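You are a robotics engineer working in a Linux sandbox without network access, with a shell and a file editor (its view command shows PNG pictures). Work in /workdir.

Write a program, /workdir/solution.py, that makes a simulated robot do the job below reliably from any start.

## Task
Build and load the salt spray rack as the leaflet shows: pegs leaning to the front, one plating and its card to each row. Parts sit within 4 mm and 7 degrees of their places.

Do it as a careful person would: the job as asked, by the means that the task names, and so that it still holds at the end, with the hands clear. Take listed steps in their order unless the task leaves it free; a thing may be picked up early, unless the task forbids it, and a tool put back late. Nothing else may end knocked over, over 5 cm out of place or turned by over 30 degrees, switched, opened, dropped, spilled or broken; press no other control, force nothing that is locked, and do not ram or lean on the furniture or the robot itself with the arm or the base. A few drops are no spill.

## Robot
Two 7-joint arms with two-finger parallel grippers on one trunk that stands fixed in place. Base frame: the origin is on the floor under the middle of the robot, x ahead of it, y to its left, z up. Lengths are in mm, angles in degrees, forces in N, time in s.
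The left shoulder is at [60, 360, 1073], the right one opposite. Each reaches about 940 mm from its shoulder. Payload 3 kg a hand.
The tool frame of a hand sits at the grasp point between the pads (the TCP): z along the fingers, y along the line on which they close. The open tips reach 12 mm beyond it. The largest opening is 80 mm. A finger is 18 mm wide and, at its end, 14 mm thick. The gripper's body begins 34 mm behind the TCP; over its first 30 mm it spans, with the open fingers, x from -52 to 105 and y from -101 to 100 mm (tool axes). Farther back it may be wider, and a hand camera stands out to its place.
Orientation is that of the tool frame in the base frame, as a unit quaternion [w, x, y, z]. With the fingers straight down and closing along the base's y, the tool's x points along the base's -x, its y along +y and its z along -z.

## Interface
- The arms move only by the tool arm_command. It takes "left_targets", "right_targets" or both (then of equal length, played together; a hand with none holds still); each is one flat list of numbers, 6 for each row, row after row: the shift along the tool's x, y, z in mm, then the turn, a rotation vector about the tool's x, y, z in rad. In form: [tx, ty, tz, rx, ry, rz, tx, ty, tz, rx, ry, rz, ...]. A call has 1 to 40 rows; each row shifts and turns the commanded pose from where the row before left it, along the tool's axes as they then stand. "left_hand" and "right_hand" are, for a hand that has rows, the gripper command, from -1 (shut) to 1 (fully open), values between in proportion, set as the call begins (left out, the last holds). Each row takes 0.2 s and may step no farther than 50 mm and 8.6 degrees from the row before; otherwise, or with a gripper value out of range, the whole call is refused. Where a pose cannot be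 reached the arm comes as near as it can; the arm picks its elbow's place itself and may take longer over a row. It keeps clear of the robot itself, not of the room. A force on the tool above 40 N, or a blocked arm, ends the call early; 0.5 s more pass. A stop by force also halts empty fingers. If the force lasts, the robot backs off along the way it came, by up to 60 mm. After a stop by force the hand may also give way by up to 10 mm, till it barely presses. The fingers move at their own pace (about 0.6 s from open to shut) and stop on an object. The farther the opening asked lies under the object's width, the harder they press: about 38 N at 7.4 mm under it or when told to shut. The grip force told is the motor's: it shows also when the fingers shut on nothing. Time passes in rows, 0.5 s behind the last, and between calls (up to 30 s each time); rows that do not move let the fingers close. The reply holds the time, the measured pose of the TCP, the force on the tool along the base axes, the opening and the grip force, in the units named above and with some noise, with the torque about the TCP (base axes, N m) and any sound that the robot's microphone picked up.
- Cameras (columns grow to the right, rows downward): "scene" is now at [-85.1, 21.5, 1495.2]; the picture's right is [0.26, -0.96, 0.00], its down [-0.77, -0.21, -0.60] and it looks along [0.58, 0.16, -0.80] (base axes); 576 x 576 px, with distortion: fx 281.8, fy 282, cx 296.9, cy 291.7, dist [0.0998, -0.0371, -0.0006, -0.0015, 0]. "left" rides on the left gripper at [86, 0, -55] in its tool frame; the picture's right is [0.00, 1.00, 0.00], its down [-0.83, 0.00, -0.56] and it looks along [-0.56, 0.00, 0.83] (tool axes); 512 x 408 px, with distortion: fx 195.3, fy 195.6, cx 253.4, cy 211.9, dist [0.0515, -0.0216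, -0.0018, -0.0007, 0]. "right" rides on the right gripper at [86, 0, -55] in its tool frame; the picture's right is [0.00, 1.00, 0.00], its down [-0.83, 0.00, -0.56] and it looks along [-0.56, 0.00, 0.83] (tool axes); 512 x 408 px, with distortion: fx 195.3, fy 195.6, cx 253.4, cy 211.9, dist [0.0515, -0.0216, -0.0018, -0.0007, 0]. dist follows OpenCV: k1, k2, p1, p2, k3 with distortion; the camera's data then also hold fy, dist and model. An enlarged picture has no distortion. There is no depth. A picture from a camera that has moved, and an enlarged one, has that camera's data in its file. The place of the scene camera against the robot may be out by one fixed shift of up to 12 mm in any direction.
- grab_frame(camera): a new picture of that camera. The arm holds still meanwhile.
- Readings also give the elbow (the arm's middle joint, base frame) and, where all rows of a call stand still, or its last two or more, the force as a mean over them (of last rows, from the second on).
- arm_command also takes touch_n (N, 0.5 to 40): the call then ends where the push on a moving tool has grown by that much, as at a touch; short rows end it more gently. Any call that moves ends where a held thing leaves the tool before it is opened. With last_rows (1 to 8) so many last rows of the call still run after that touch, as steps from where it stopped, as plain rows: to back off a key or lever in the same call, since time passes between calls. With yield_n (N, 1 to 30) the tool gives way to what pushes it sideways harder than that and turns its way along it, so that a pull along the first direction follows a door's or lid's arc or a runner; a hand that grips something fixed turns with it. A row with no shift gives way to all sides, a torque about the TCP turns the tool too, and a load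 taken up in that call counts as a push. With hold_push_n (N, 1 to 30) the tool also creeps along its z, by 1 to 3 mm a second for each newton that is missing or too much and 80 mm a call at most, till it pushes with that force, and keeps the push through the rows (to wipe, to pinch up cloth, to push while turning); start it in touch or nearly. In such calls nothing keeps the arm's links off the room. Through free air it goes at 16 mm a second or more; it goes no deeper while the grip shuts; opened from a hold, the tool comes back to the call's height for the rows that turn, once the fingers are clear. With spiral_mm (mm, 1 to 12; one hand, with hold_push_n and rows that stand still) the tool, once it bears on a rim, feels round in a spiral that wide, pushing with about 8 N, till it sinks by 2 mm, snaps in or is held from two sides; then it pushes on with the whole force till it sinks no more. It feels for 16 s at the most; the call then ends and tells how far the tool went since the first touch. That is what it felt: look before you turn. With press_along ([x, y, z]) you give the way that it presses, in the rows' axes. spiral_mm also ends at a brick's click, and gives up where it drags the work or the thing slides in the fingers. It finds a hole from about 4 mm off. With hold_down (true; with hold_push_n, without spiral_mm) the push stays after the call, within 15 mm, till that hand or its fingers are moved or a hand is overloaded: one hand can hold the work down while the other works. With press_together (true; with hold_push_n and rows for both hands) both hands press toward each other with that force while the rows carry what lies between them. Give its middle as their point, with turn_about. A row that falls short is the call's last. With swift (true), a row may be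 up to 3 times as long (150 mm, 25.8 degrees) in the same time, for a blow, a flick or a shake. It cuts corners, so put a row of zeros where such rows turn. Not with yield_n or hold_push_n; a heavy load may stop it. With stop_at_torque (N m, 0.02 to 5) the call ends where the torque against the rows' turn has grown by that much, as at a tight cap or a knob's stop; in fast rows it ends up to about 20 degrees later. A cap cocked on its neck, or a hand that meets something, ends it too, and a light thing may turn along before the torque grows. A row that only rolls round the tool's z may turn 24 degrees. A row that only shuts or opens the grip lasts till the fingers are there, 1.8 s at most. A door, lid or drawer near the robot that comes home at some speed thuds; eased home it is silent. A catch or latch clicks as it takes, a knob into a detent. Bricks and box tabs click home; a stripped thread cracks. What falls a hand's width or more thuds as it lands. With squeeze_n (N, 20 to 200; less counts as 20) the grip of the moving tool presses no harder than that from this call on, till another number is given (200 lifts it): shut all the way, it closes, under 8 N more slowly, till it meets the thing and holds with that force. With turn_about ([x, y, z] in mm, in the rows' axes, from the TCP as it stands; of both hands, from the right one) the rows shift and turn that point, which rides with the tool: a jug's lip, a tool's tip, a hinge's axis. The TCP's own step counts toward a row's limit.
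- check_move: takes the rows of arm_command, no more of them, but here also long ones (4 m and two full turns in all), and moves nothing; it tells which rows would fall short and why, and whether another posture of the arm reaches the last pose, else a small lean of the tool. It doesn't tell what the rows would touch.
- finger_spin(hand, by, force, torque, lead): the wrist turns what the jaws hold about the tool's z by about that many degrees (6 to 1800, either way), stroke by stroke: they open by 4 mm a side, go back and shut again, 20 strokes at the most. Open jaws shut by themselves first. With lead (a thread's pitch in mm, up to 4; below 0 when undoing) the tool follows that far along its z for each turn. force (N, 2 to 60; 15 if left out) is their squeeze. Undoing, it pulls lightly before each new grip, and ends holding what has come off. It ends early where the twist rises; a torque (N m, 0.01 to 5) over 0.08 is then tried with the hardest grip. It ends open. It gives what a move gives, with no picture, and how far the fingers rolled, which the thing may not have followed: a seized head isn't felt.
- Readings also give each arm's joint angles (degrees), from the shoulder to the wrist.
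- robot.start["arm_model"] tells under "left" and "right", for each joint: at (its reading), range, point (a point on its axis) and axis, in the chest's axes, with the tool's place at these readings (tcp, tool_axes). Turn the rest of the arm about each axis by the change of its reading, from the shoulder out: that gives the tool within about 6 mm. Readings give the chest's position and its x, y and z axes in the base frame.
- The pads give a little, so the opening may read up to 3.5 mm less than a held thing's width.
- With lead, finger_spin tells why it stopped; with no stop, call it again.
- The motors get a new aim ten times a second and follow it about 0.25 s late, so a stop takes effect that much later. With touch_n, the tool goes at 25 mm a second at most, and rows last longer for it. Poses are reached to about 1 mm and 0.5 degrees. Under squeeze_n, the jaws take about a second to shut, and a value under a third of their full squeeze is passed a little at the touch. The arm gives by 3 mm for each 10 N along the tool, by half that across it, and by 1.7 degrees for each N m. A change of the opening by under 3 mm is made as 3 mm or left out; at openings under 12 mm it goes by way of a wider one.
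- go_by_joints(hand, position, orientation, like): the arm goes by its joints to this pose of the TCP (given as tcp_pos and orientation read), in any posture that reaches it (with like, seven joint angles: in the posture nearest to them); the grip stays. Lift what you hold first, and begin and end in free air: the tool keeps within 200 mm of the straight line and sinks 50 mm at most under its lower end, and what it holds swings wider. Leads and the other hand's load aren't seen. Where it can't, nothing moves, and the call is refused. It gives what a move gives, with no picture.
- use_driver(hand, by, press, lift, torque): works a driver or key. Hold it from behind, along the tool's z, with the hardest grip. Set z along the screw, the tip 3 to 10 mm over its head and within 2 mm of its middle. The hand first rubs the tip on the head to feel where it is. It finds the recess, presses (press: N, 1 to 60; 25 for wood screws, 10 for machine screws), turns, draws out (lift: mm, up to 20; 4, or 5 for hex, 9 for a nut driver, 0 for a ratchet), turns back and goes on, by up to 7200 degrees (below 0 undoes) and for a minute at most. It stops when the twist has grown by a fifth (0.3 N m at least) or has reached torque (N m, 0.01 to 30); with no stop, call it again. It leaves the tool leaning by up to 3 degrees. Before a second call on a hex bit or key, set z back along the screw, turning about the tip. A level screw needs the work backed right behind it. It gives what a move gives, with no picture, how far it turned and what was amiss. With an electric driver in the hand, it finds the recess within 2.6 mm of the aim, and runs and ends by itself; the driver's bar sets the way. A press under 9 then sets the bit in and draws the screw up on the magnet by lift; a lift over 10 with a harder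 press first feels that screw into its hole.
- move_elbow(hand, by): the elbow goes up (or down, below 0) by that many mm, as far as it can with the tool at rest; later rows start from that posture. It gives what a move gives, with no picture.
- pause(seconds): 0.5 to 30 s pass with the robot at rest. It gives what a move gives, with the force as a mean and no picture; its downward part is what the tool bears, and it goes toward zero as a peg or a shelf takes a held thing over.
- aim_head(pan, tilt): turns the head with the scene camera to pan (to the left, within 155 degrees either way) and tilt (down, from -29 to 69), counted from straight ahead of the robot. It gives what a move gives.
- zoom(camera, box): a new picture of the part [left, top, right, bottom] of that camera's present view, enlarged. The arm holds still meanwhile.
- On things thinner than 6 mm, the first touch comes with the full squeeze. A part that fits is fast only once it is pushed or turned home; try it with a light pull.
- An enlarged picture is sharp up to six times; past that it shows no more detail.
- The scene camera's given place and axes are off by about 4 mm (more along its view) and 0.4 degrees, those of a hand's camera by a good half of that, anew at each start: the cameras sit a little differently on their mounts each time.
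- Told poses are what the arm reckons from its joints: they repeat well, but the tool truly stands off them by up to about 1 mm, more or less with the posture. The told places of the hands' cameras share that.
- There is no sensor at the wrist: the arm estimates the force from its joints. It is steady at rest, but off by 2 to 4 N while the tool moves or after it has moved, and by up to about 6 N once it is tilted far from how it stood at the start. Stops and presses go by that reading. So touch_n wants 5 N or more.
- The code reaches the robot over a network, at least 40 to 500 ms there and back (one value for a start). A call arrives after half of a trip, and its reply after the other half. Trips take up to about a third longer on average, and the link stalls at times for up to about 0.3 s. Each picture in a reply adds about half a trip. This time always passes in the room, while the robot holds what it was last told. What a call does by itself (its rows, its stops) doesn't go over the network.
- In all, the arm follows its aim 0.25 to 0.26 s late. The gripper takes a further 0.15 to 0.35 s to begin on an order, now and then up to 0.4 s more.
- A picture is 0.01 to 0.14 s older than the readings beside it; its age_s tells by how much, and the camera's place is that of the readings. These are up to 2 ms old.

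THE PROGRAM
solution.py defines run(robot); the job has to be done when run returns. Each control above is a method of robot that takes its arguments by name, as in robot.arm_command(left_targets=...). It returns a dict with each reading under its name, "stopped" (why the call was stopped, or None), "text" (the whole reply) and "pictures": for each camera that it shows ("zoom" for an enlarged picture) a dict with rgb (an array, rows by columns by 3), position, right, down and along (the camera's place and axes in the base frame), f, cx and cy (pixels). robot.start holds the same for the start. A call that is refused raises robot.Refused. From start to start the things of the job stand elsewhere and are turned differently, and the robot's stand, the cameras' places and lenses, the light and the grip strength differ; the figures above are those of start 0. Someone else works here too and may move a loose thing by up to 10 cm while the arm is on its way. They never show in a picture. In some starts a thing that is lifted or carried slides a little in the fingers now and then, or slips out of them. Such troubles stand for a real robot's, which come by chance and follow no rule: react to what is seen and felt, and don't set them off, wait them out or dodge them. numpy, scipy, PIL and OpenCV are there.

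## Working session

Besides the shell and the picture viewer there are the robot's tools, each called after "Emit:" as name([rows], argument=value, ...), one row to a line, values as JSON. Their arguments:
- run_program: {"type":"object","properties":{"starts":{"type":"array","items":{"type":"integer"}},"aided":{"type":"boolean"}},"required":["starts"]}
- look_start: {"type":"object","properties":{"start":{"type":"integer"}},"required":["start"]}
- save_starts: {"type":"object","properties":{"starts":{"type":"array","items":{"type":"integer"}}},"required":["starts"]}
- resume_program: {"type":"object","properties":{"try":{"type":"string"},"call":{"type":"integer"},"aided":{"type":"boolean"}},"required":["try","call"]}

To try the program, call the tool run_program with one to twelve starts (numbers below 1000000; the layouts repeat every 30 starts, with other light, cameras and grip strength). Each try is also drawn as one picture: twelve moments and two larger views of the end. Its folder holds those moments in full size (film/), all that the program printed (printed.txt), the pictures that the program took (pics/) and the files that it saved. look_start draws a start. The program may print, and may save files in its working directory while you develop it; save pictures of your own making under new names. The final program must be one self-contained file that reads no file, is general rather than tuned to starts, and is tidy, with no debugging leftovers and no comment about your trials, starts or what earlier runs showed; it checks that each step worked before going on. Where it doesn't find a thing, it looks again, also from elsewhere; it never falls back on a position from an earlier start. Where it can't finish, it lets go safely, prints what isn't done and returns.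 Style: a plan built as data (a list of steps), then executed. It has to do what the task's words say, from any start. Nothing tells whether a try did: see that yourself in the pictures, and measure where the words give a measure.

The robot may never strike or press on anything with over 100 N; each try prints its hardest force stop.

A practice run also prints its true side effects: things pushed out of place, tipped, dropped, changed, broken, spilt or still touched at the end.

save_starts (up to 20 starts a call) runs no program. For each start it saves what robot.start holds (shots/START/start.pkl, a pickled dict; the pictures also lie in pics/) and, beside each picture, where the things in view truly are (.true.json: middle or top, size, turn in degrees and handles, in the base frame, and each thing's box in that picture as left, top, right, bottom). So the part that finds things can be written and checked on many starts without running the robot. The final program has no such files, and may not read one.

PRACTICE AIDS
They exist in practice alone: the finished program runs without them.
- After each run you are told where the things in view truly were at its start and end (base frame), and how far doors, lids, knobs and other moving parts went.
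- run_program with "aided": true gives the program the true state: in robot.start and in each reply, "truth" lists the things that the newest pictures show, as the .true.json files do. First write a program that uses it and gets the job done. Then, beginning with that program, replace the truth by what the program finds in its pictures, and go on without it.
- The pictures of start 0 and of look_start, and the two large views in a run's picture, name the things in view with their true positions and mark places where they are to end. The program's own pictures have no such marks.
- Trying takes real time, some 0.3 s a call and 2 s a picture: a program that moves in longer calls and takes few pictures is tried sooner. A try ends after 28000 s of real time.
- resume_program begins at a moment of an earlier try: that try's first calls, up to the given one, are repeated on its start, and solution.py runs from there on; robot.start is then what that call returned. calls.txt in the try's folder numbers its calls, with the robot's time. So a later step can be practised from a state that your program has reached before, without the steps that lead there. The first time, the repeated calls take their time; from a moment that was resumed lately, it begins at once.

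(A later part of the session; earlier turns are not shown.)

```bash
cd /workdir && cat src/30_vision.py src/40_arm.py
```

```text
# ---------------------------------------------------------------- pictures

# Ranges of brightness, warmth (red over blue) and greenness, as logarithms against the grey of the rack's base.
COLOURS = {
    "bench": ((-1.7, -0.4), (-1.3, -0.15), (0.22, 0.8)),
    "grey": ((-0.9, 0.22), (-0.22, 0.17), (-0.1, 0.12)),
    "white": ((-0.05, 0.9), (0.05, 0.3), (-0.1, 0.14)),
    "paper": ((0.1, 0.9), (-0.15, 0.08), (-0.1, 0.1)),
    "wood": ((-1.3, 0.2), (0.45, 1.05), (-0.05, 0.22)),
    "black": ((-3.0, -0.7), (-0.3, 0.25), (-0.15, 0.15)),
    "gold": ((-1.3, 0.3), (0.7, 2.2), (0.2, 0.8)),
    "silver": ((-0.55, 0.8), (-0.35, 0.05), (0.0, 0.2)),
    "green": ((-1.6, 0.1), (-0.25, 0.6), (0.3, 1.4)),
    "red": ((-1.6, 0.1), (0.6, 2.4), (-1.0, -0.12)),
    "blue": ((-1.6, 0.1), (-2.0, -0.45), (-0.35, 0.15)),
}


class View:
    """An undistorted picture, the pose of its camera, and the bodies of the robot that stand in its way."""

    def __init__(self, picture, camera_pose, white, screens=()):
        self.pose, self.white, self.screens = camera_pose, white, list(screens)
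        self.eye = camera_pose[:3, 3]
        self.focal, self.middle = picture["f"], np.array([picture["cx"], picture["cy"]])
        self.rgb = cv2.GaussianBlur(np.asarray(picture["rgb"], np.float32), (0, 0), 0.8)
        self.likenesses = {}

    def pixels(self, points):
        local = apply(inv(self.pose), points)
        return self.middle + self.focal * local[..., :2] / np.maximum(local[..., 2:], 1e-3)

    def shows(self, points, screens=()):
        pixels = self.pixels(points)
        seen = ((pixels > 3) & (pixels < np.array(self.rgb.shape[1::-1]) - 4)).all(1)
        for body in [*self.screens, *screens]:
            if seen.any():
                seen[seen] = ~body.hides(self.eye, points[seen])
        return seen

    def sample(self, image, pixels, border=cv2.BORDER_CONSTANT):
        return cv2.remap(image, np.clip(pixels, -9e3, 9e3).astype(np.float32), None, cv2.INTER_LINEAR, borderMode=border)

    def silhouette(self, bodies):
        mask = np.zeros(self.rgb.shape[:2], np.uint8)
        for body in bodies:
            for piece in body.solid.pieces:
                corners = apply(body.pose, piece)
                if (apply(inv(self.pose), corners)[:, 2] > 5).all():
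                    cv2.fillConvexPoly(mask, cv2.convexHull(np.rint(self.pixels(corners)).astype(np.int32)), 1)
        return mask > 0

    def match(self, colour):
        """For each pixel, from 0 to 1, how well it has that colour."""
        red, green, blue = np.moveaxis(np.log((self.rgb + 4) / (self.white + 4)), -1, 0)
        features = (red + green + blue) / 3, red - blue, green - (red + blue) / 2
        inside = [np.minimum(f - low, high - f) / (0.15 * (high - low)) for f, (low, high) in zip(features, COLOURS[colour])]
        return np.clip(np.min(inside, axis=0) + 0.5, 0, 1).astype(np.float32)

    def likeness(self, colour):
        """The match for that colour, with bores, letters and other holes filled in."""
        if colour not in self.likenesses:
            match = self.match(colour)
            self.likenesses[colour] = np.maximum(match, ndimage.binary_fill_holes(match > 0.8))
        return self.likenesses[colour]

    def colour_share(self, body, colour, screens=()):
        """The share of what shows of the body that has that colour."""
        rows, columns = (index[::len(index) // 400 + 1] for index in np.nonzero(self.silhouette([body])))
        if len(rows) == 0:
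            return 0.0
        rays = unit(np.c_[np.c_[columns, rows] - self.middle, np.full(len(rows), self.focal)]) @ self.pose[:3, :3].T
        depth = body.solid.cast(apply(inv(body.pose), self.eye), rays @ body.pose[:3, :3])[0]
        seen = np.isfinite(depth) & self.shows(self.eye + rays * np.minimum(depth, 1e4)[:, None], screens)
        return self.likeness(colour)[rows, columns][seen].sum() / max(seen.sum(), 1)

    def colour_spill(self, body, colour, screens):
        """The share of a rim round the body that has that colour without a known thing being there."""
        inner = ndimage.binary_dilation(self.silhouette([body]), iterations=2)
        rim = ndimage.binary_dilation(inner, iterations=4) & ~inner
        alike = self.silhouette([other for other in screens if other.colour == colour or other.solid is LEAFLET])
        return self.likeness(colour)[rim & ~alike].sum() / max(rim.sum(), 1)

    def flatten(self, image, xs, ys, z):
        """The picture laid onto a level plane, rows along x."""
        return self.sample(image, self.pixels(np.stack(np.broadcast_arrays(xs[:, None], ys, z), axis=-1)))


# ---------------------------------------------------------------- searching by silhouette

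def stencil(body, eye, level, cell, half):
    """The body's shadow from the eye on a level plane, as weights: positive inside and negative on a rim around it."""
    mask = np.zeros((2 * half + 1,) * 2, np.uint8)
    for piece in body.solid.pieces:
        rays = apply(body.pose, piece) - eye
        shadow = (eye + rays * (level - eye[2]) / rays[:, 2:] - body.centre)[:, 1::-1] / cell + half
        cv2.fillConvexPoly(mask, cv2.convexHull(np.rint(shadow * 16).astype(np.int32)), 1, shift=4)
    rim = cv2.dilate(mask, np.ones((7, 7))) - mask
    return (mask / mask.sum() - rim / rim.sum()).astype(np.float32)


def search(view, likeness, solid, rest, area, yaws):
    """Scores and bodies for the places in the area (low and high x, y) where the solid may lie in that resting pose."""
    resting = Body(solid, rest)
    level, extent = resting.centre[2], np.abs(resting.corners - resting.centre).max(0)
    radius, height = np.hypot(*extent[:2]), view.eye[2] - level
    cell = np.clip(radius / 30, 1, 5)
    steps = int(min(1.5 * height / extent[2], 200 / cell)) + 1
    found = []
    for x, y in itertools.product(*(np.arange(low + steps * cell, high + steps * cell, 2 * steps * cell) for low, high in area)):
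        lean = np.hypot(x - view.eye[0], y - view.eye[1]) / (height - extent[2])
        half = int((radius * height / (height - extent[2]) + extent[2] * lean) / cell) + 5
        offsets = np.arange(-steps - half, steps + half + 1) * cell
        image = view.flatten(likeness, x + offsets, y + offsets, level)
        if image.sum() * cell ** 2 < radius ** 2 / 5 or image[half:-half, half:-half].max() < 0.5:
            continue
        for yaw in np.arange(*yaws, np.degrees(2 * cell / radius)):
            body = resting.moved(pose(x, y, 0, yaw) @ pose(*-resting.centre[:2]))
            scores = cv2.matchTemplate(image, stencil(body, view.eye, level, cell, half), cv2.TM_CCORR)
            for i, j in np.argwhere((scores > 0.3) & (scores == cv2.dilate(scores, np.ones((15, 15))))):
                place = x + (i - steps) * cell, y + (j - steps) * cell
                if all(low <= v <= high for v, (low, high) in zip(place, area)):
                    found.append((scores[i, j], body.moved(pose(place[0] - x, place[1] - y))))
    return found


# ---------------------------------------------------------------- fitting edges

class Edges:
    """The edges of some bodies that one view should show: points, directions and weights."""

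    def __init__(self, view, bodies, screens):
        rows = []
        for body in bodies:
            solid = body.solid
            index = solid.edges_seen_from(apply(inv(body.pose), view.eye))
            found = np.c_[apply(body.pose, solid.points[index]), solid.tangents[index] @ body.pose[:3, :3].T, solid.shares[index]]
            rows.append(found[view.shows(found[:, :3], [other for other in [*bodies, *screens] if other is not body])])
        rows = np.vstack(rows)
        rows = rows[::len(rows) // 700 + 1]
        self.view, self.points, self.tangents, self.weights = view, rows[:, :3], rows[:, 3:6], rows[:, 6]
        self.colour, self.covered = bodies[0].colour, {}
        if len(rows) and bodies[0].solid is CARD and view.focal > 4 * np.linalg.norm(bodies[0].centre - view.eye):
            self.place(pose(), pose())
            mask = view.silhouette(bodies).astype(np.float32)
            self.covered = {side: view.sample(mask, (self.pixels + side * self.across)[:, None]) > 0.5 for side in (-4, 4)}

    def place(self, move, frame):
        """Projects the moved edges, and reckons by how many pixels a twist of frame shifts each across itself."""
        view = self.view
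        points = apply(move, self.points)
        self.pixels = view.pixels(points)
        self.along = unit(view.pixels(points + 0.1 * self.tangents @ move[:3, :3].T) - self.pixels)
        self.across = self.along[:, ::-1] * [-1, 1]
        depth = apply(inv(view.pose), points)[:, 2:]
        slope = np.c_[view.focal * self.across, -(self.across * (self.pixels - view.middle)).sum(1)] / depth
        slope = slope @ view.pose[:3, :3].T @ frame[:3, :3]
        self.per_mm = np.linalg.norm(slope, axis=1)
        self.jacobian = np.c_[slope, np.cross(apply(inv(frame), points), slope)]

    def contrast(self, half):
        """The picture's slope across each edge, within half pixels of it; a card's edges count only where they bound its colour."""
        line = self.pixels[:, None] + np.arange(-half - 1, half + 2)[:, None] * self.across[:, None]
        profile = np.mean([self.view.sample(self.view.rgb, line + k * self.along[:, None], cv2.BORDER_REPLICATE)
                           for k in (-3, -1.5, 0, 1.5, 3)], axis=0)
        slope = np.linalg.norm(profile[:, 2:] - profile[:, :-2], axis=2) / 2
        for side, covered in self.covered.items():
            alike = self.view.sample(self.view.likeness(self.colour), line[:, 1:-1] + side * self.across[:, None])
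            slope *= np.where(covered, alike, 1 - 0.8 * alike)
        return slope

    def votes(self, twists):
        """For each twist, the weight of the edges that it brings near an edge in the picture."""
        shifts = self.jacobian.astype(np.float32) @ twists.T.astype(np.float32)
        half, slack = int(min(3 * shifts.std(1).max(), 200)) + 3, int(0.25 * shifts.std()) + 1
        contrast = self.contrast(half)
        strength = np.maximum(contrast - 1.5, 0) / (contrast + 5)
        strength = cv2.blur(cv2.dilate(strength, np.ones((1, 2 * slack - 1))), (slack | 1, 1))
        columns = np.clip(np.rint(shifts).astype(int) + half, 0, 2 * half)
        return self.weights @ np.take_along_axis(strength, columns, 1)

    def nearest(self, within):
        """The offset in mm to the most likely edge in the picture, and how sure that edge is."""
        reach = np.maximum(2.0, within * self.per_mm)[:, None]
        half = int(np.median(reach)) + 2
        contrast, offsets = self.contrast(half), np.arange(1 - half, half)
        before, at, after = contrast[:, :-2], contrast[:, 1:-1], contrast[:, 2:]
        score = ((at >= after) & (at > before) & (at > 2.5)) * np.sqrt(np.minimum(at, 30)) * np.exp(-1.5 * (offsets / reach) ** 2)
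        best = np.arange(len(score)), score.argmax(1)
        fraction = 0.5 * (before[best] - after[best]) / np.minimum(before[best] - 2 * at[best] + after[best], -1e-6)
        return (offsets[best[1]] + np.clip(fraction, -1, 1)) / self.per_mm, (score[best] > 0) * np.minimum(at[best] / 12, 1)


@dataclass(eq=False)
class Fit:
    move: np.ndarray
    support: float


def fit(bodies, views, frame, spread, screens=()):
    """Finds the one move, of about spread (mm, degrees) in frame's axes, that lays the bodies' edges on the pictures'."""
    sigma = np.r_[spread[:3], np.radians(spread[3:])]
    guesses = np.random.default_rng(0).normal(size=(3000, 6))
    guesses[0] = 0
    x = np.zeros(6)
    for stage in (1.0, 0.45, 0.2, 0.08, -0.8, -0.5, -0.4):
        moved = frame @ twist(x)
        if stage in (1.0, 0.45, -0.8):
            anchor = moved
            edges = [Edges(view, [body.moved(moved @ inv(frame)) for body in bodies], screens) for view in views]
            edges = [e for e in edges if len(e.points) >= 8]
            if not edges:
                return Fit(np.eye(4), 0.0)
        for e in edges:
            e.place(moved @ inv(anchor), moved)
        weights = np.concatenate([e.weights for e in edges])
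        if stage > 0:
            steps = guesses * sigma * stage
            score = sum(e.votes(steps) for e in edges) / weights.sum() - 0.002 * (((x + steps) / sigma) ** 2).sum(1)
            step = steps[score.argmax()]
        else:
            offsets, sureness = np.hstack([e.nearest(-stage) for e in edges])
            per_mm = np.concatenate([e.per_mm for e in edges])
            jacobian = np.vstack([e.jacobian for e in edges]) / per_mm[:, None]
            noise, step = np.maximum(0.15, 0.5 / per_mm), np.zeros(6)
            for _ in range(6):
                misfit = (offsets - jacobian @ step) / noise
                w = weights * sureness / (1 + misfit ** 2) / (3 * noise) ** 2
                step = np.linalg.solve(jacobian.T @ (jacobian * w[:, None]) + np.diag(sigma ** -2),
                                       jacobian.T @ (w * offsets) - x / sigma ** 2)
        x = untwist(twist(x) @ twist(step))
    return Fit(frame @ twist(x) @ inv(frame), weights @ ((sureness > 0) & (np.abs(misfit) < 2.5)) / weights.sum())


def settle(body, views, shift, turn, screens=(), lift=1.0, tilt=0.3):
    """Fits a body that rests on something level."""
    return fit([body], views, pose(*body.centre), (shift, shift, lift, tilt, tilt, turn), screens)


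def shortlist(sights, solid, colour, rests, yaws, known, count):
    """Up to count likely bodies that are none of the known ones, with score and view; sights are views with their areas."""
    candidates = []
    for view, area in sights:
        taken = view.silhouette([*view.screens, *(b for b in known if b.solid is LEAFLET or b.colour == colour)])
        likeness = view.likeness(colour) * np.where(taken, np.float32(0.25), np.float32(1))
        candidates += [(score, body, view) for rest in rests for score, body in search(view, likeness, solid, rest, area, yaws)]
    listed = []
    for score, body, view in sorted(candidates, key=lambda c: -c[0]):
        rivals = [other for _, other, _ in listed if other.surrounds(body.centre, 6)]
        if len(listed) < count and len(rivals) <= len(rests) and all(gap(other.pose, body.pose)[1] > 20 for other in rivals) \
                and not any(other.solid is solid and other.surrounds(body.centre, 2) for other in known):
            listed.append((score, body, view))
    return listed


def best_apart(rated, known, count):
    """The best of the rated bodies that neither touch each other nor reach into known ones."""
    chosen = []
    for quality, body in sorted(rated, key=lambda r: -r[0]):
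        if all(body.clearance(other, 0) > -4 for other in known) and all(body.clearance(other, 1) > 0 for _, other in chosen):
            chosen.append((quality, body))
    return chosen[:count]


def detect(sights, solid, colour, rest, yaws, count=1, known=(), lift=1.0):
    """Up to count bodies in that resting pose, best first, each with a quality from 0 to 1."""
    rated = []
    for score, body, view in shortlist(sights, solid, colour, [rest], yaws, known, 2 * count + 4):
        result = settle(body, [view], max(2.5, solid.size / 70), 350 / solid.size, known, lift)
        rated.append(((score + result.support) / 2, Body(solid, result.move @ body.pose, colour)))
    return best_apart(rated, known, count)


def hunt(views, area, kind, colour, count, known):
    """Like detect, for parts that may lie any way and on other things; it takes views from different sides."""
    def rate(body, support):
        shown = [view for view in views if view.shows(body.corners, known).mean() > 0.3]
        fills = [view.colour_share(body, colour, known) - view.colour_spill(body, colour, known) for view in shown]
        return (support + sum(fills) / max(len(fills), 1.3)) / 2
    rests = [*kind.rests, *kind.props, *(pose(z=45) @ rest for rest in kind.rests)]
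    sights, rated = [(view, area) for view in views], []
    for _, body, view in shortlist(sights, kind.solid, colour, rests, (-180, 180), known, 2 * count + 8):
        if body.corners[:, 2].min() < BENCH + 20 and np.abs(body.pose[2, :3]).max() > 0.99:
            result = settle(body, views, 3.0, 400 / kind.solid.size, known, lift=1.5)
            part = Part(kind.solid, result.move @ body.pose, colour, kind)
            rated.append((rate(part, result.support) + 0.04, part))
        for spread in ((3, 3, 14, 14, 14, 8), (2, 2, 5, 8, 8, 5)):
            ray = Rotation.align_vectors([view.eye - body.centre], [(0, 0, 1)])[0].as_rotvec()
            result = fit([body], views, twist(np.r_[body.centre, ray]), spread, known)
            body = body.moved(result.move)
        if body.corners[:, 2].min() > BENCH - 4:
            rated.append((rate(body, result.support), Part(kind.solid, body.pose, colour, kind, askew=True)))
    return best_apart(rated, known, count)


def is_upside_down(card, view):
    """Whether the card's pale letter lies in its lower half."""
    face = 2 * np.sign(apply(inv(card.pose), view.eye)[1])
    letter = box(np.arange(-6, 7), (face,), np.arange(21, 35))
    upper, lower = (view.sample(view.rgb, view.pixels(apply(card.pose @ flip, letter))[None]).min(2).mean()
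                    for flip in (pose(), pose(z=40, pitch=180)))
    return lower > upper


# ---------------------------------------------------------------- the robot

class Setback(Exception):
    """Something did not go as planned; the step is taken up again."""


def camera_pose(picture):
    T = pose(*picture["position"])
    T[:3, :3] = Rotation.from_matrix(np.array([picture["right"], picture["down"], picture["along"]], float).T).as_matrix()
    return T


class Camera:
    """Takes enlarged pictures, which have no distortion."""

    def __init__(self, robot, name):
        self.robot, self.name, self.data = robot, name, robot.start["pictures"][name]
        self.white = np.array([120.0, 126.0, 129.0])

    def view(self, own_pose, points, screens=()):
        """A view that takes in all the points, as far as the camera's field allows."""
        data = self.data
        local = apply(inv(own_pose), points)
        rays = local[:, :2] / np.maximum(local[:, 2:], 0.4 * np.linalg.norm(local, axis=1, keepdims=True))
        r2 = np.minimum((rays ** 2).sum(1, keepdims=True), 2)
        size = np.array(data["rgb"].shape[1::-1], float)
        pixels = [data["cx"], data["cy"]] + data["f"] * rays * (1 + data["dist"][0] * r2 + data["dist"][1] * r2 ** 2)
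        low, high = np.clip(pixels.min(0), 0, size), np.clip(pixels.max(0), 0, size)
        half = size / 2 * np.clip(((high - low) / size).max(), 1 / 5, 1)
        middle = np.clip((low + high) / 2, half, size - half)
        reply = self.robot.zoom(camera=self.name, box=[float(v) for v in (*(middle - half), *(middle + half))])
        return View(reply["pictures"]["zoom"], own_pose, self.white, screens)


class Arm:
    """One arm with its gripper, its camera and the part that it holds."""
    OPEN = 80.0

    def __init__(self, robot, side):
        self.robot, self.side, self.reading = robot, side, robot.start
        self.sign = 1 if side == "left" else -1
        self.shoulder = np.array([60.0, 360.0 * self.sign, 1073.0])
        self.parking = pose(330, 700 * self.sign, 1130, 40 * self.sign) @ DOWN
        self.camera = Camera(robot, side)
        self.mount = inv(self.pose) @ camera_pose(self.camera.data)
        self.part = self.grasp = self.hold = None
        self.is_stuck = False

    @property
    def pose(self):
        w, x, y, z = self.reading[self.side + "_orientation"]
        T = pose(*self.reading[self.side + "_tcp_pos"])
        T[:3, :3] = Rotation.from_quat([x, y, z, w]).as_matrix()
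        return T

    @property
    def opening(self):
        return float(self.reading[self.side + "_width"])

    @property
    def held(self):
        return Body(self.part.solid, self.pose @ self.hold, self.part.colour)

    def bodies(self, tool, opening=None):
        """The hand at that pose, and what it holds."""
        hand = Body(hand_solid(round(self.opening if opening is None else opening)), tool)
        return [hand, Body(self.part.solid, tool @ self.hold)] if self.part else [hand]

    def spin_and_tilt(self, tool):
        """The tool's turn about the vertical, counted within the wrist's range, and its tilt from straight down."""
        axis = np.cross([0, 0, -1], tool[:3, 2])
        slant = unit(axis) * np.radians(tilt(tool))
        spin = heading(twist(np.r_[0, 0, 0, -slant]) @ tool @ DOWN)
        return spin - 360 * round((spin - self.easiest_spin(tool)) / 360), slant

    def easiest_spin(self, tool):
        x, y, _ = apply(tool, (0, 0, -207)) - self.shoulder
        return np.degrees(np.arctan2(y, x)) - 45 * self.sign

    def strain(self, tool):
        """A cost that is 0 well inside the arm's range and about 20 at its limits."""
        flange = apply(tool, (0, 0, -207)) - self.shoulder
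        stretch = np.linalg.norm(flange - 88 * unit(flange - (flange @ tool[:3, 2]) * tool[:3, 2]))
        twisted = abs(self.spin_and_tilt(tool)[0] - self.easiest_spin(tool))
        return 20 * (max(0, (stretch - 630) / 80) ** 3 + max(0, (290 - stretch) / 120) ** 2 + max(0, (twisted - 110) / 50) ** 2)

    def between(self, start, end, step=40.0, turn=8.0):
        """Poses along a straight line from just after start to end, turning the way that the wrist can."""
        (spin0, tilt0), (spin1, tilt1) = self.spin_and_tilt(start), self.spin_and_tilt(end)
        if gap(start, end)[1] < 12:
            spin1 -= 360 * round((spin1 - spin0) / 360)
        angle = np.hypot(spin1 - spin0, np.degrees(np.linalg.norm(tilt1 - tilt0))) * 1.1
        count = int(max(gap(start, end)[0] / step, angle / turn)) + 1
        first, last = np.r_[start[:3, 3], tilt0, spin0], np.r_[end[:3, 3], tilt1, spin1]
        return [twist(v[:6]) @ pose(yaw=v[6]) @ DOWN for v in np.linspace(first, last, count + 1)[1:]]

    def through(self, stations, **steps):
        return [T for a, b in zip([self.pose, *stations], stations) for T in self.between(a, b, **steps)]

    def rows(self, start, poses):
        return {self.side + "_targets": [float(v) for a, b in zip([start, *poses], poses) for v in untwist(inv(a) @ b)]}

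    def can_reach(self, stations):
        reply = self.robot.check_move(**self.rows(self.pose, self.through(stations, step=300, turn=45)))
        return not any("would fall short" in key for key in reply)

    def follow(self, poses, opening=None, **options):
        """Moves through the poses; tells whether something stopped the arm on the way."""
        if opening is not None:
            options[self.side + "_hand"] = float(np.clip(opening / 40 - 1, -1, 1))
        start = self.pose
        for first in range(0, len(poses), 40):
            chunk = poses[first:first + 40]
            self.reading = self.robot.arm_command(**self.rows(start, chunk), **options)
            if self.part and ("left the tool" in (self.reading["stopped"] or "") or self.opening < self.grasp.width - 0.75 * self.grasp.pinch):
                self.part = None
                raise Setback("the part slipped out of the fingers")
            if self.reading["stopped"]:
                return True
            start = chunk[-1]
        return False

    def go(self, stations):
        """A move through free air that comes to rest at each station."""
        for _ in range(2):
            if self.follow([T for a, b in zip([self.pose, *stations], stations) for T in (*self.between(a, b), b)]):
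                raise Setback(self.reading["stopped"])
            if max(gap(self.pose, stations[-1])) < 4:
                return
            stations = stations[-1:]
        self.is_stuck = True
        raise Setback(f"the {self.side} arm fell short")

    def raise_elbow(self):
        """Rows let the elbow wander sideways; this brings it back over the line from the shoulder to the wrist."""
        sideways = unit(np.cross([0, 0, 1], apply(self.pose, (0, 0, -207)) - self.shoulder))
        if abs((self.reading[self.side + "_elbow"] - self.shoulder) @ sideways) > 60:
            self.reading = self.robot.move_elbow(hand=self.side, by=250)

    @property
    def is_wound_up(self):
        return self.is_stuck or np.abs(self.reading[self.side + "_joint angles"])[[0, 2, 4]].max() > 100

    def unwind(self):
        """Goes to the parking place by the joints, into a plain posture."""
        self.is_stuck = False
        self.follow(self.through([self.clear_of_bench]))
        x, y, z, w = Rotation.from_matrix(self.parking[:3, :3]).as_quat().tolist()
        self.reading = self.robot.go_by_joints(hand=self.side, position=self.parking[:3, 3].tolist(), orientation=[w, x, y, z],
                                               like=[-50, -22, 0, 133, 0, 69, -10])

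    @property
    def clear_of_bench(self):
        x, _, z = self.pose[:3, 3]
        return pose(min(0, 470 - x), 0, max(0, 1110 - z)) @ self.pose

    def feel(self, stations, step=5.0, force=10.0):
        """A slow move that ends at a touch; tells whether there was one."""
        return self.follow(self.through(stations, step=step, turn=2.5), touch_n=force)

    def grip(self, opening):
        if abs(self.opening - opening) > 1.5:
            self.follow([self.pose], opening)

    def look(self, points):
        return self.camera.view(self.pose @ self.mount, points, [Body(hand_solid(round(self.opening), False), self.pose)])

    def calibrate(self):
        """Finds where the camera truly sits from the edges of the hand's own pads."""
        self.follow([self.pose], PadEdges.opening)
        view = self.camera.view(self.mount, box((-12, 12), (-32, 32), (-10, 14)))
        result = fit([Body(PadEdges(), np.eye(4))], [view], self.mount, (2.5, 2.5, 2.5, 0.05, 0.05, 0.3))
        if result.support > 0.7:
            self.mount = inv(result.move) @ self.mount
        return result.support > 0.7
```

```bash
cd /workdir && cat src/50_bench.py
```

```text
# ---------------------------------------------------------------- what is where

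def around(centre, radius):
    return tuple((c - radius, c + radius) for c in centre[:2])


def padded(bodies, margin):
    """Corners of boxes round the bodies, with a margin."""
    return np.vstack([apply(b.pose, box(*zip(b.solid.low - margin, b.solid.high + margin))) for b in bodies])


def level(move, about):
    """The part of a small move that keeps things flat on the bench, as it acts at a point."""
    x, y, _ = apply(move, about)
    return pose(x, y, 0, heading(move)) @ pose(*-about[:2])


def flat(T):
    return pose(*T[:2, 3], BENCH, heading(T))


class Bench:
    """The things on the bench as last seen, and the moves of the arms among them."""
    SURE, LIKELY = 0.66, 0.5
    MARGIN, CELL = 18.0, 5.0
    REACH = (150, 900), (-550, 850)
    SORTS = list(dict.fromkeys((step.kind, step.colour) for step in PLAN))

    def __init__(self, robot):
        self.robot = robot
        self.arms = [Arm(robot, "left"), Arm(robot, "right")]
        self.scene = Camera(robot, "scene")
        self.scene_pose = camera_pose(self.scene.data)
        self.area = self.REACH
        self.top = Body(TOP, pose(z=BENCH))
        self.shoulders = [Body(SHOULDER, pose(*arm.shoulder)) for arm in self.arms]
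        self.fixtures, self.rack, self.loose = {}, {}, []
        self.eyes, self.bare = [], None

    def things(self, *but):
        return [b for b in [*self.fixtures.values(), *self.rack.values(), *self.loose] if b not in but]

    def room(self, bodies, limit):
        return min(body.clearance(thing, limit) for body in bodies for thing in [self.top, *self.shoulders, *self.things()])

    # -- moving

    def travel(self, arm, target):
        """Takes the arm to the target by the shortest way that keeps clear of everything."""
        arm.raise_elbow()
        start = arm.pose
        ends = [(T[:3, 3], self.room(arm.bodies(T), self.MARGIN)) for T in (start, target)]
        bearable = max(arm.strain(start), arm.strain(target))

        def is_clear(tool, care):
            wanted = min(care * self.MARGIN, *(room + care * np.linalg.norm(tool[:3, 3] - end) / 4 for end, room in ends))
            return arm.strain(tool) < bearable + 6 / care and self.room(arm.bodies(tool), self.MARGIN) > wanted - 1.5

        def length(route):
            return sum(gap(a, b)[0] + 10 for a, b in zip([start, *route], route))
        routes = []
        for up, over, back in itertools.product((0, 15, 35, 65, 110, 170, 280), (0, 20, 50, 110, 240), (0, 60, 140)):
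            routes.append([pose(-back, 0, rise) @ T for rise, T in ((up, start), (over, target)) if rise or back] + [target])
        routes.sort(key=length)
        for care in (1.0, 0.5, 0.15):
            refusals = 0
            for route in routes:
                poses = arm.through(route, step=12, turn=5)
                if refusals < 4 and all(is_clear(T, care) for first in (3, 1, 2, 0) for T in poses[first::4]):
                    if arm.can_reach(route):
                        return arm.go(route)
                    refusals += 1
        arm.is_stuck = True
        raise Setback(f"the {arm.side} arm has no clear way")

    def park(self, *arms):
        for arm in arms:
            if not arm.is_wound_up and gap(arm.pose, arm.parking)[0] > 10:
                with contextlib.suppress(Setback):
                    self.travel(arm, arm.parking)
            if arm.is_wound_up or gap(arm.pose, arm.parking)[0] > 10:
                arm.unwind()

    def call_on(self, arm):
        self.park(*(other for other in self.arms if other is not arm or arm.is_wound_up))

    def overlook(self, point, radius, arms=None):
        """Brings a hand's camera over the point, at another place than the last few times; returns that arm."""
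        distance, options = 150 + 1.2 * radius, []
        arms = arms or [arm for arm in self.arms if arm.part] or self.arms
        for arm, yaw, pitch, slant in itertools.product(arms, range(-180, 180, 45), (0, 15), (15, 30, 45)):
            turned = pose(yaw=yaw) @ DOWN @ pose(pitch=pitch)
            eye = point - distance * apply(pose(yaw=yaw, pitch=-slant), (0, 0, -1))
            tool = pose(*eye - apply(turned, arm.mount[:3, 3])) @ turned
            stale = sum(max(0, 1 - np.linalg.norm(eye - old) / (0.55 * distance)) for old in self.eyes[-3:])
            hidden = any(fixture.hides(eye, np.array([point + (0, 0, 25)]))[0] for fixture in self.fixtures.values())
            away, turn = gap(arm.pose, tool)
            if slant + pitch <= 45:
                options.append((arm.strain(tool) + slant / 8 + turn / 90 + away / 400 + 12 * stale + 20 * hidden, arm, tool, eye))
        roomy = (option for option in sorted(options, key=lambda o: o[0]) if self.room(option[1].bodies(option[2], Arm.OPEN), 30) >= 30)
        for _, arm, tool, eye in itertools.islice(roomy, 6):
            self.call_on(arm)
            if arm.can_reach([tool]):
                self.travel(arm, tool)
                if not arm.part:
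                    arm.grip(Arm.OPEN)
                self.eyes.append(eye)
                return arm
        raise Setback("there is no room to look from above")

    # -- looking

    def scene_view(self, area, height=80):
        return self.scene.view(self.scene_pose, box(*area, (BENCH, BENCH + height)))

    def scene_sights(self):
        """The bench in strips, each with its view, while the arms are out of the way."""
        self.park(*self.arms)
        depth, (right, left) = self.area
        borders = np.linspace(right, left, 5)
        return [(self.scene_view((depth, (a - 140, b + 140))), (depth, (a - 15, b + 15))) for a, b in zip(borders, borders[1:])]

    def hand_view(self, spot, radius, arms=None):
        arm = self.overlook(spot, radius, arms)
        view = arm.look(box(*around(spot, radius), (BENCH, BENCH + 60)))
        view.screens += arm.bodies(arm.pose)[1:]
        return view

    def find_base(self, view, area, lift=1.0):
        """The base in that area, by the best of several fits: its front face and its top can pass for each other."""
        for _, base in detect([(view, area)], BASE, "grey", pose(z=BENCH), (-135, -45), lift=lift):
            guesses = [base.moved(pose(x)) for x in (0, -12, 12, -24, 24)]
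            result, base = max(((settle(guess, [view], 4, 0.8, lift=lift), guess) for guess in guesses), key=lambda f: f[0].support)
            if result.support > self.LIKELY:
                return base.moved(result.move)
        raise Setback("the base is not in sight")

    def turn_head(self, pan):
        self.robot.aim_head(pan=pan, tilt=53)
        self.scene_pose = camera_pose(self.robot.grab_frame(camera="scene")["pictures"]["scene"])

    def survey(self):
        """Calibrates the cameras and finds the bench, the base and what stands behind it."""
        self.area = self.REACH
        for arm in self.arms:
            arm.go([arm.clear_of_bench, arm.parking])
        overview = self.scene_view(self.area, 300)
        base = self.find_base(overview, self.area, lift=6)
        close = self.scene.view(self.scene_pose, padded([base], 30))
        seen = self.find_base(close, around(base.centre, 40), lift=5)
        self.scene.white = overview.white = np.median(close.rgb[close.silhouette([seen])], axis=0)
        self.rack["base"] = base = Body(BASE, flat(seen.pose))
        self.correct_scene(base.pose @ inv(seen.pose), overview)
        for arm in self.arms[::-1]:
            calibrated = arm.calibrate()
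            view = self.hand_view(base.centre, 150, [arm])
            arm.camera.white = view.white = np.median(view.rgb[view.silhouette([base]) & ~view.silhouette(view.screens)], axis=0)
            if not (calibrated or arm.calibrate()):
                raise Setback(f"the {arm.side} camera does not show the fingers")
        seen = flat(self.find_base(view, around(base.centre, 130)).pose)
        if gap(base.pose, seen)[0] < 25:
            self.correct_scene(seen @ inv(base.pose), overview)
        base.pose = seen

    def correct_scene(self, move, overview):
        """Shifts the head camera's pose, and finds the bench's edges, the wall and the leaflet with it."""
        self.scene_pose = overview.pose = move @ self.scene_pose
        overview.eye = overview.pose[:3, 3]
        xs, ys = np.arange(100, 1000, 3.0), np.arange(-600, 900, 3.0)
        green = overview.flatten(overview.likeness("bench"), xs, ys, BENCH) > 0.5
        self.area = tuple(axis[np.flatnonzero(counts > 0.2 * counts.max())[[0, -1]]] for axis, counts in ((xs, green.sum(1)), (ys, green.sum(0))))
        back = self.area[0][1]
        self.fixtures["wall"] = Body(WALL, pose(back))
        behind = ((back - 130, back), around(self.rack["base"].centre, 250)[1])
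        self.find_fixture("leaflet", [(overview, behind)], LEAFLET, "paper", (-105, -75))

    def find_fixture(self, name, sights, solid, colour, yaws):
        for quality, body in detect(sights, solid, colour, pose(z=BENCH), yaws):
            if quality > self.LIKELY:
                self.fixtures[name] = body

    def missing(self, kind, colour):
        """How many parts of that sort are neither in the rack, nor in a hand, nor seen lying about."""
        wanted = sum(step.kind is kind and step.colour == colour and step.name not in self.rack for step in PLAN)
        known = [*self.loose, *(arm.part for arm in self.arms if arm.part)]
        return wanted - sum(part.kind is kind and part.colour == colour for part in known)

    def missing_sorts(self):
        return [sort for sort in self.SORTS if self.missing(*sort) > 0]

    def take_stock(self, least=SURE):
        """Finds the missing parts: with the head camera, then with the hands' cameras, first where it showed likely ones."""
        sights = self.scene_sights()
        self.find_fixture("stand", sights, STAND, "wood", (-180, 0))
        self.find_fixture("tray", sights, TRAY, "white", (-90, 90))
        doubtful = []
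        for kind, colour in sorted(self.missing_sorts(), key=lambda sort: -sort[0].solid.size):
            for quality, body in detect(sights, kind.solid, colour, kind.rests[0], kind.yaws, self.missing(kind, colour), self.things()):
                if quality > (self.SURE if kind in (ENDS, BARS) else self.LIKELY):
                    self.loose.append(Part(body.solid, body.pose, colour, kind))
                else:
                    doubtful.append((body.centre, body.span + 20))
        self.map_bare_bench(self.scene_view(self.area))
        depth, (right, left) = self.area
        sweep = [np.array([np.mean(depth), y, BENCH]) for y in np.linspace(left - 150, right + 150, 5)]
        fellows = [part.centre for part in self.loose if any(part.kind is kind for kind, _ in self.missing_sorts())]
        sweep.sort(key=lambda spot: sum(np.linalg.norm(spot - centre) for centre in fellows or [self.rack["base"].centre]))
        if "stand" in self.fixtures and any(kind is CARDS for kind, _ in self.missing_sorts()):
            doubtful.append((self.fixtures["stand"].centre, 110))
        for spot, radius in doubtful + [(spot, 210) for spot in sweep]:
            if self.missing_sorts():
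                self.review(spot, radius, least)

    def grid(self):
        return [np.arange(low, high, self.CELL) for low, high in self.area]

    def map_bare_bench(self, view):
        """Notes which cells of the bench hold nothing but known things."""
        known = view.silhouette([thing for thing in self.things() if thing.solid is not WALL])
        bare = view.flatten(np.maximum(view.match("bench"), known), *self.grid(), BENCH) > 0.5
        self.bare = ndimage.binary_closing(bare, iterations=2)

    def level_ground(self, *but):
        """A function that tells for places on the bench how far it is to the nearest edge of the bench or of anything on it."""
        free = self.bare.copy()
        for thing in self.things(*but):
            cells = np.rint((apply(thing.pose, thing.solid.points)[:, :2] - [low for low, _ in self.area]) / self.CELL).astype(int)
            free[tuple(cells[((cells >= 0) & (cells < free.shape)).all(1)].T)] = False
        return RegularGridInterpolator(self.grid(), self.CELL * ndimage.distance_transform_edt(free), bounds_error=False, fill_value=0)

    def ground_under(self, x, y):
        """The known thing that lies at a place, if any, and the height of what one would set a part on there."""
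        eye = np.array([x, y, BENCH + 1000])
        for thing in self.things():
            depth = thing.solid.cast(apply(inv(thing.pose), eye), -thing.pose[2:3, :3])[0][0]
            if depth < 1000:
                return thing, eye[2] - depth
        return None, BENCH

    def confirm(self, part, view, shift, least, share):
        """Corrects a loose part's pose by a view; tells whether enough of its edges and of its colour are there."""
        others, turn = self.things(part), 100 * shift / part.solid.size
        result = settle(part, [view], shift, turn, others, *((shift, turn) if part.askew else (min(1.5, shift / 2), 0.3)))
        seen = part.moved(result.move)
        if result.support < least or view.colour_share(seen, part.colour, others) < share:
            return False
        part.pose = seen.pose
        return True

    def review(self, spot, radius=150, least=SURE):
        """Looks round a spot from above, forgets the parts that are gone and finds the missing ones, at last from close by."""
        spot = np.r_[spot[:2], BENCH]
        views = [self.hand_view(spot, radius)]
        for part in [part for part in self.loose if np.linalg.norm(part.centre - spot) < 0.8 * radius]:
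            if views[0].shows(part.corners).mean() > 0.9 and not self.confirm(part, views[0], 2.5, 0.5, 0.3):
                self.loose.remove(part)
        if self.missing_sorts():
            views.append(self.hand_view(spot, radius))
        distant = []
        for kind, colour in self.missing_sorts():
            for quality, part in hunt(views, around(spot, radius), kind, colour, self.missing(kind, colour), self.things()):
                if radius > part.span + 25 and 0.45 < quality < 0.92:
                    distant.append(part)
                elif quality > least:
                    if kind is CARDS and part.pose[2, 2] < 0.9 and is_upside_down(part, max(views, key=lambda view: view.silhouette([part]).sum())):
                        part.pose = part.pose @ pose(z=40, pitch=180)
                    self.loose.append(part)
        for part in distant:
            if self.missing(part.kind, part.colour) > 0:
                self.review(part.centre, part.span, least)

    def shift_rack(self, move):
        for body in self.rack.values():
            body.pose = move @ body.pose

    def find_rack(self):
        """Looks at the base from above and takes the rack to be where it now stands."""
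        base, rack = self.rack["base"], list(self.rack.values())
        view = self.hand_view(base.centre, 210)
        result = fit(rack, [view], base.pose, (6, 6, 1, 0.2, 0.2, 2), self.things(*rack))
        if result.support < self.SURE:
            self.shift_rack(flat(self.find_base(view, around(base.centre, 130)).pose) @ inv(base.pose))
            result = fit(rack, [view], base.pose, (3, 3, 1, 0.2, 0.2, 1), self.things(*rack))
        self.shift_rack(level(result.move, base.centre))
```

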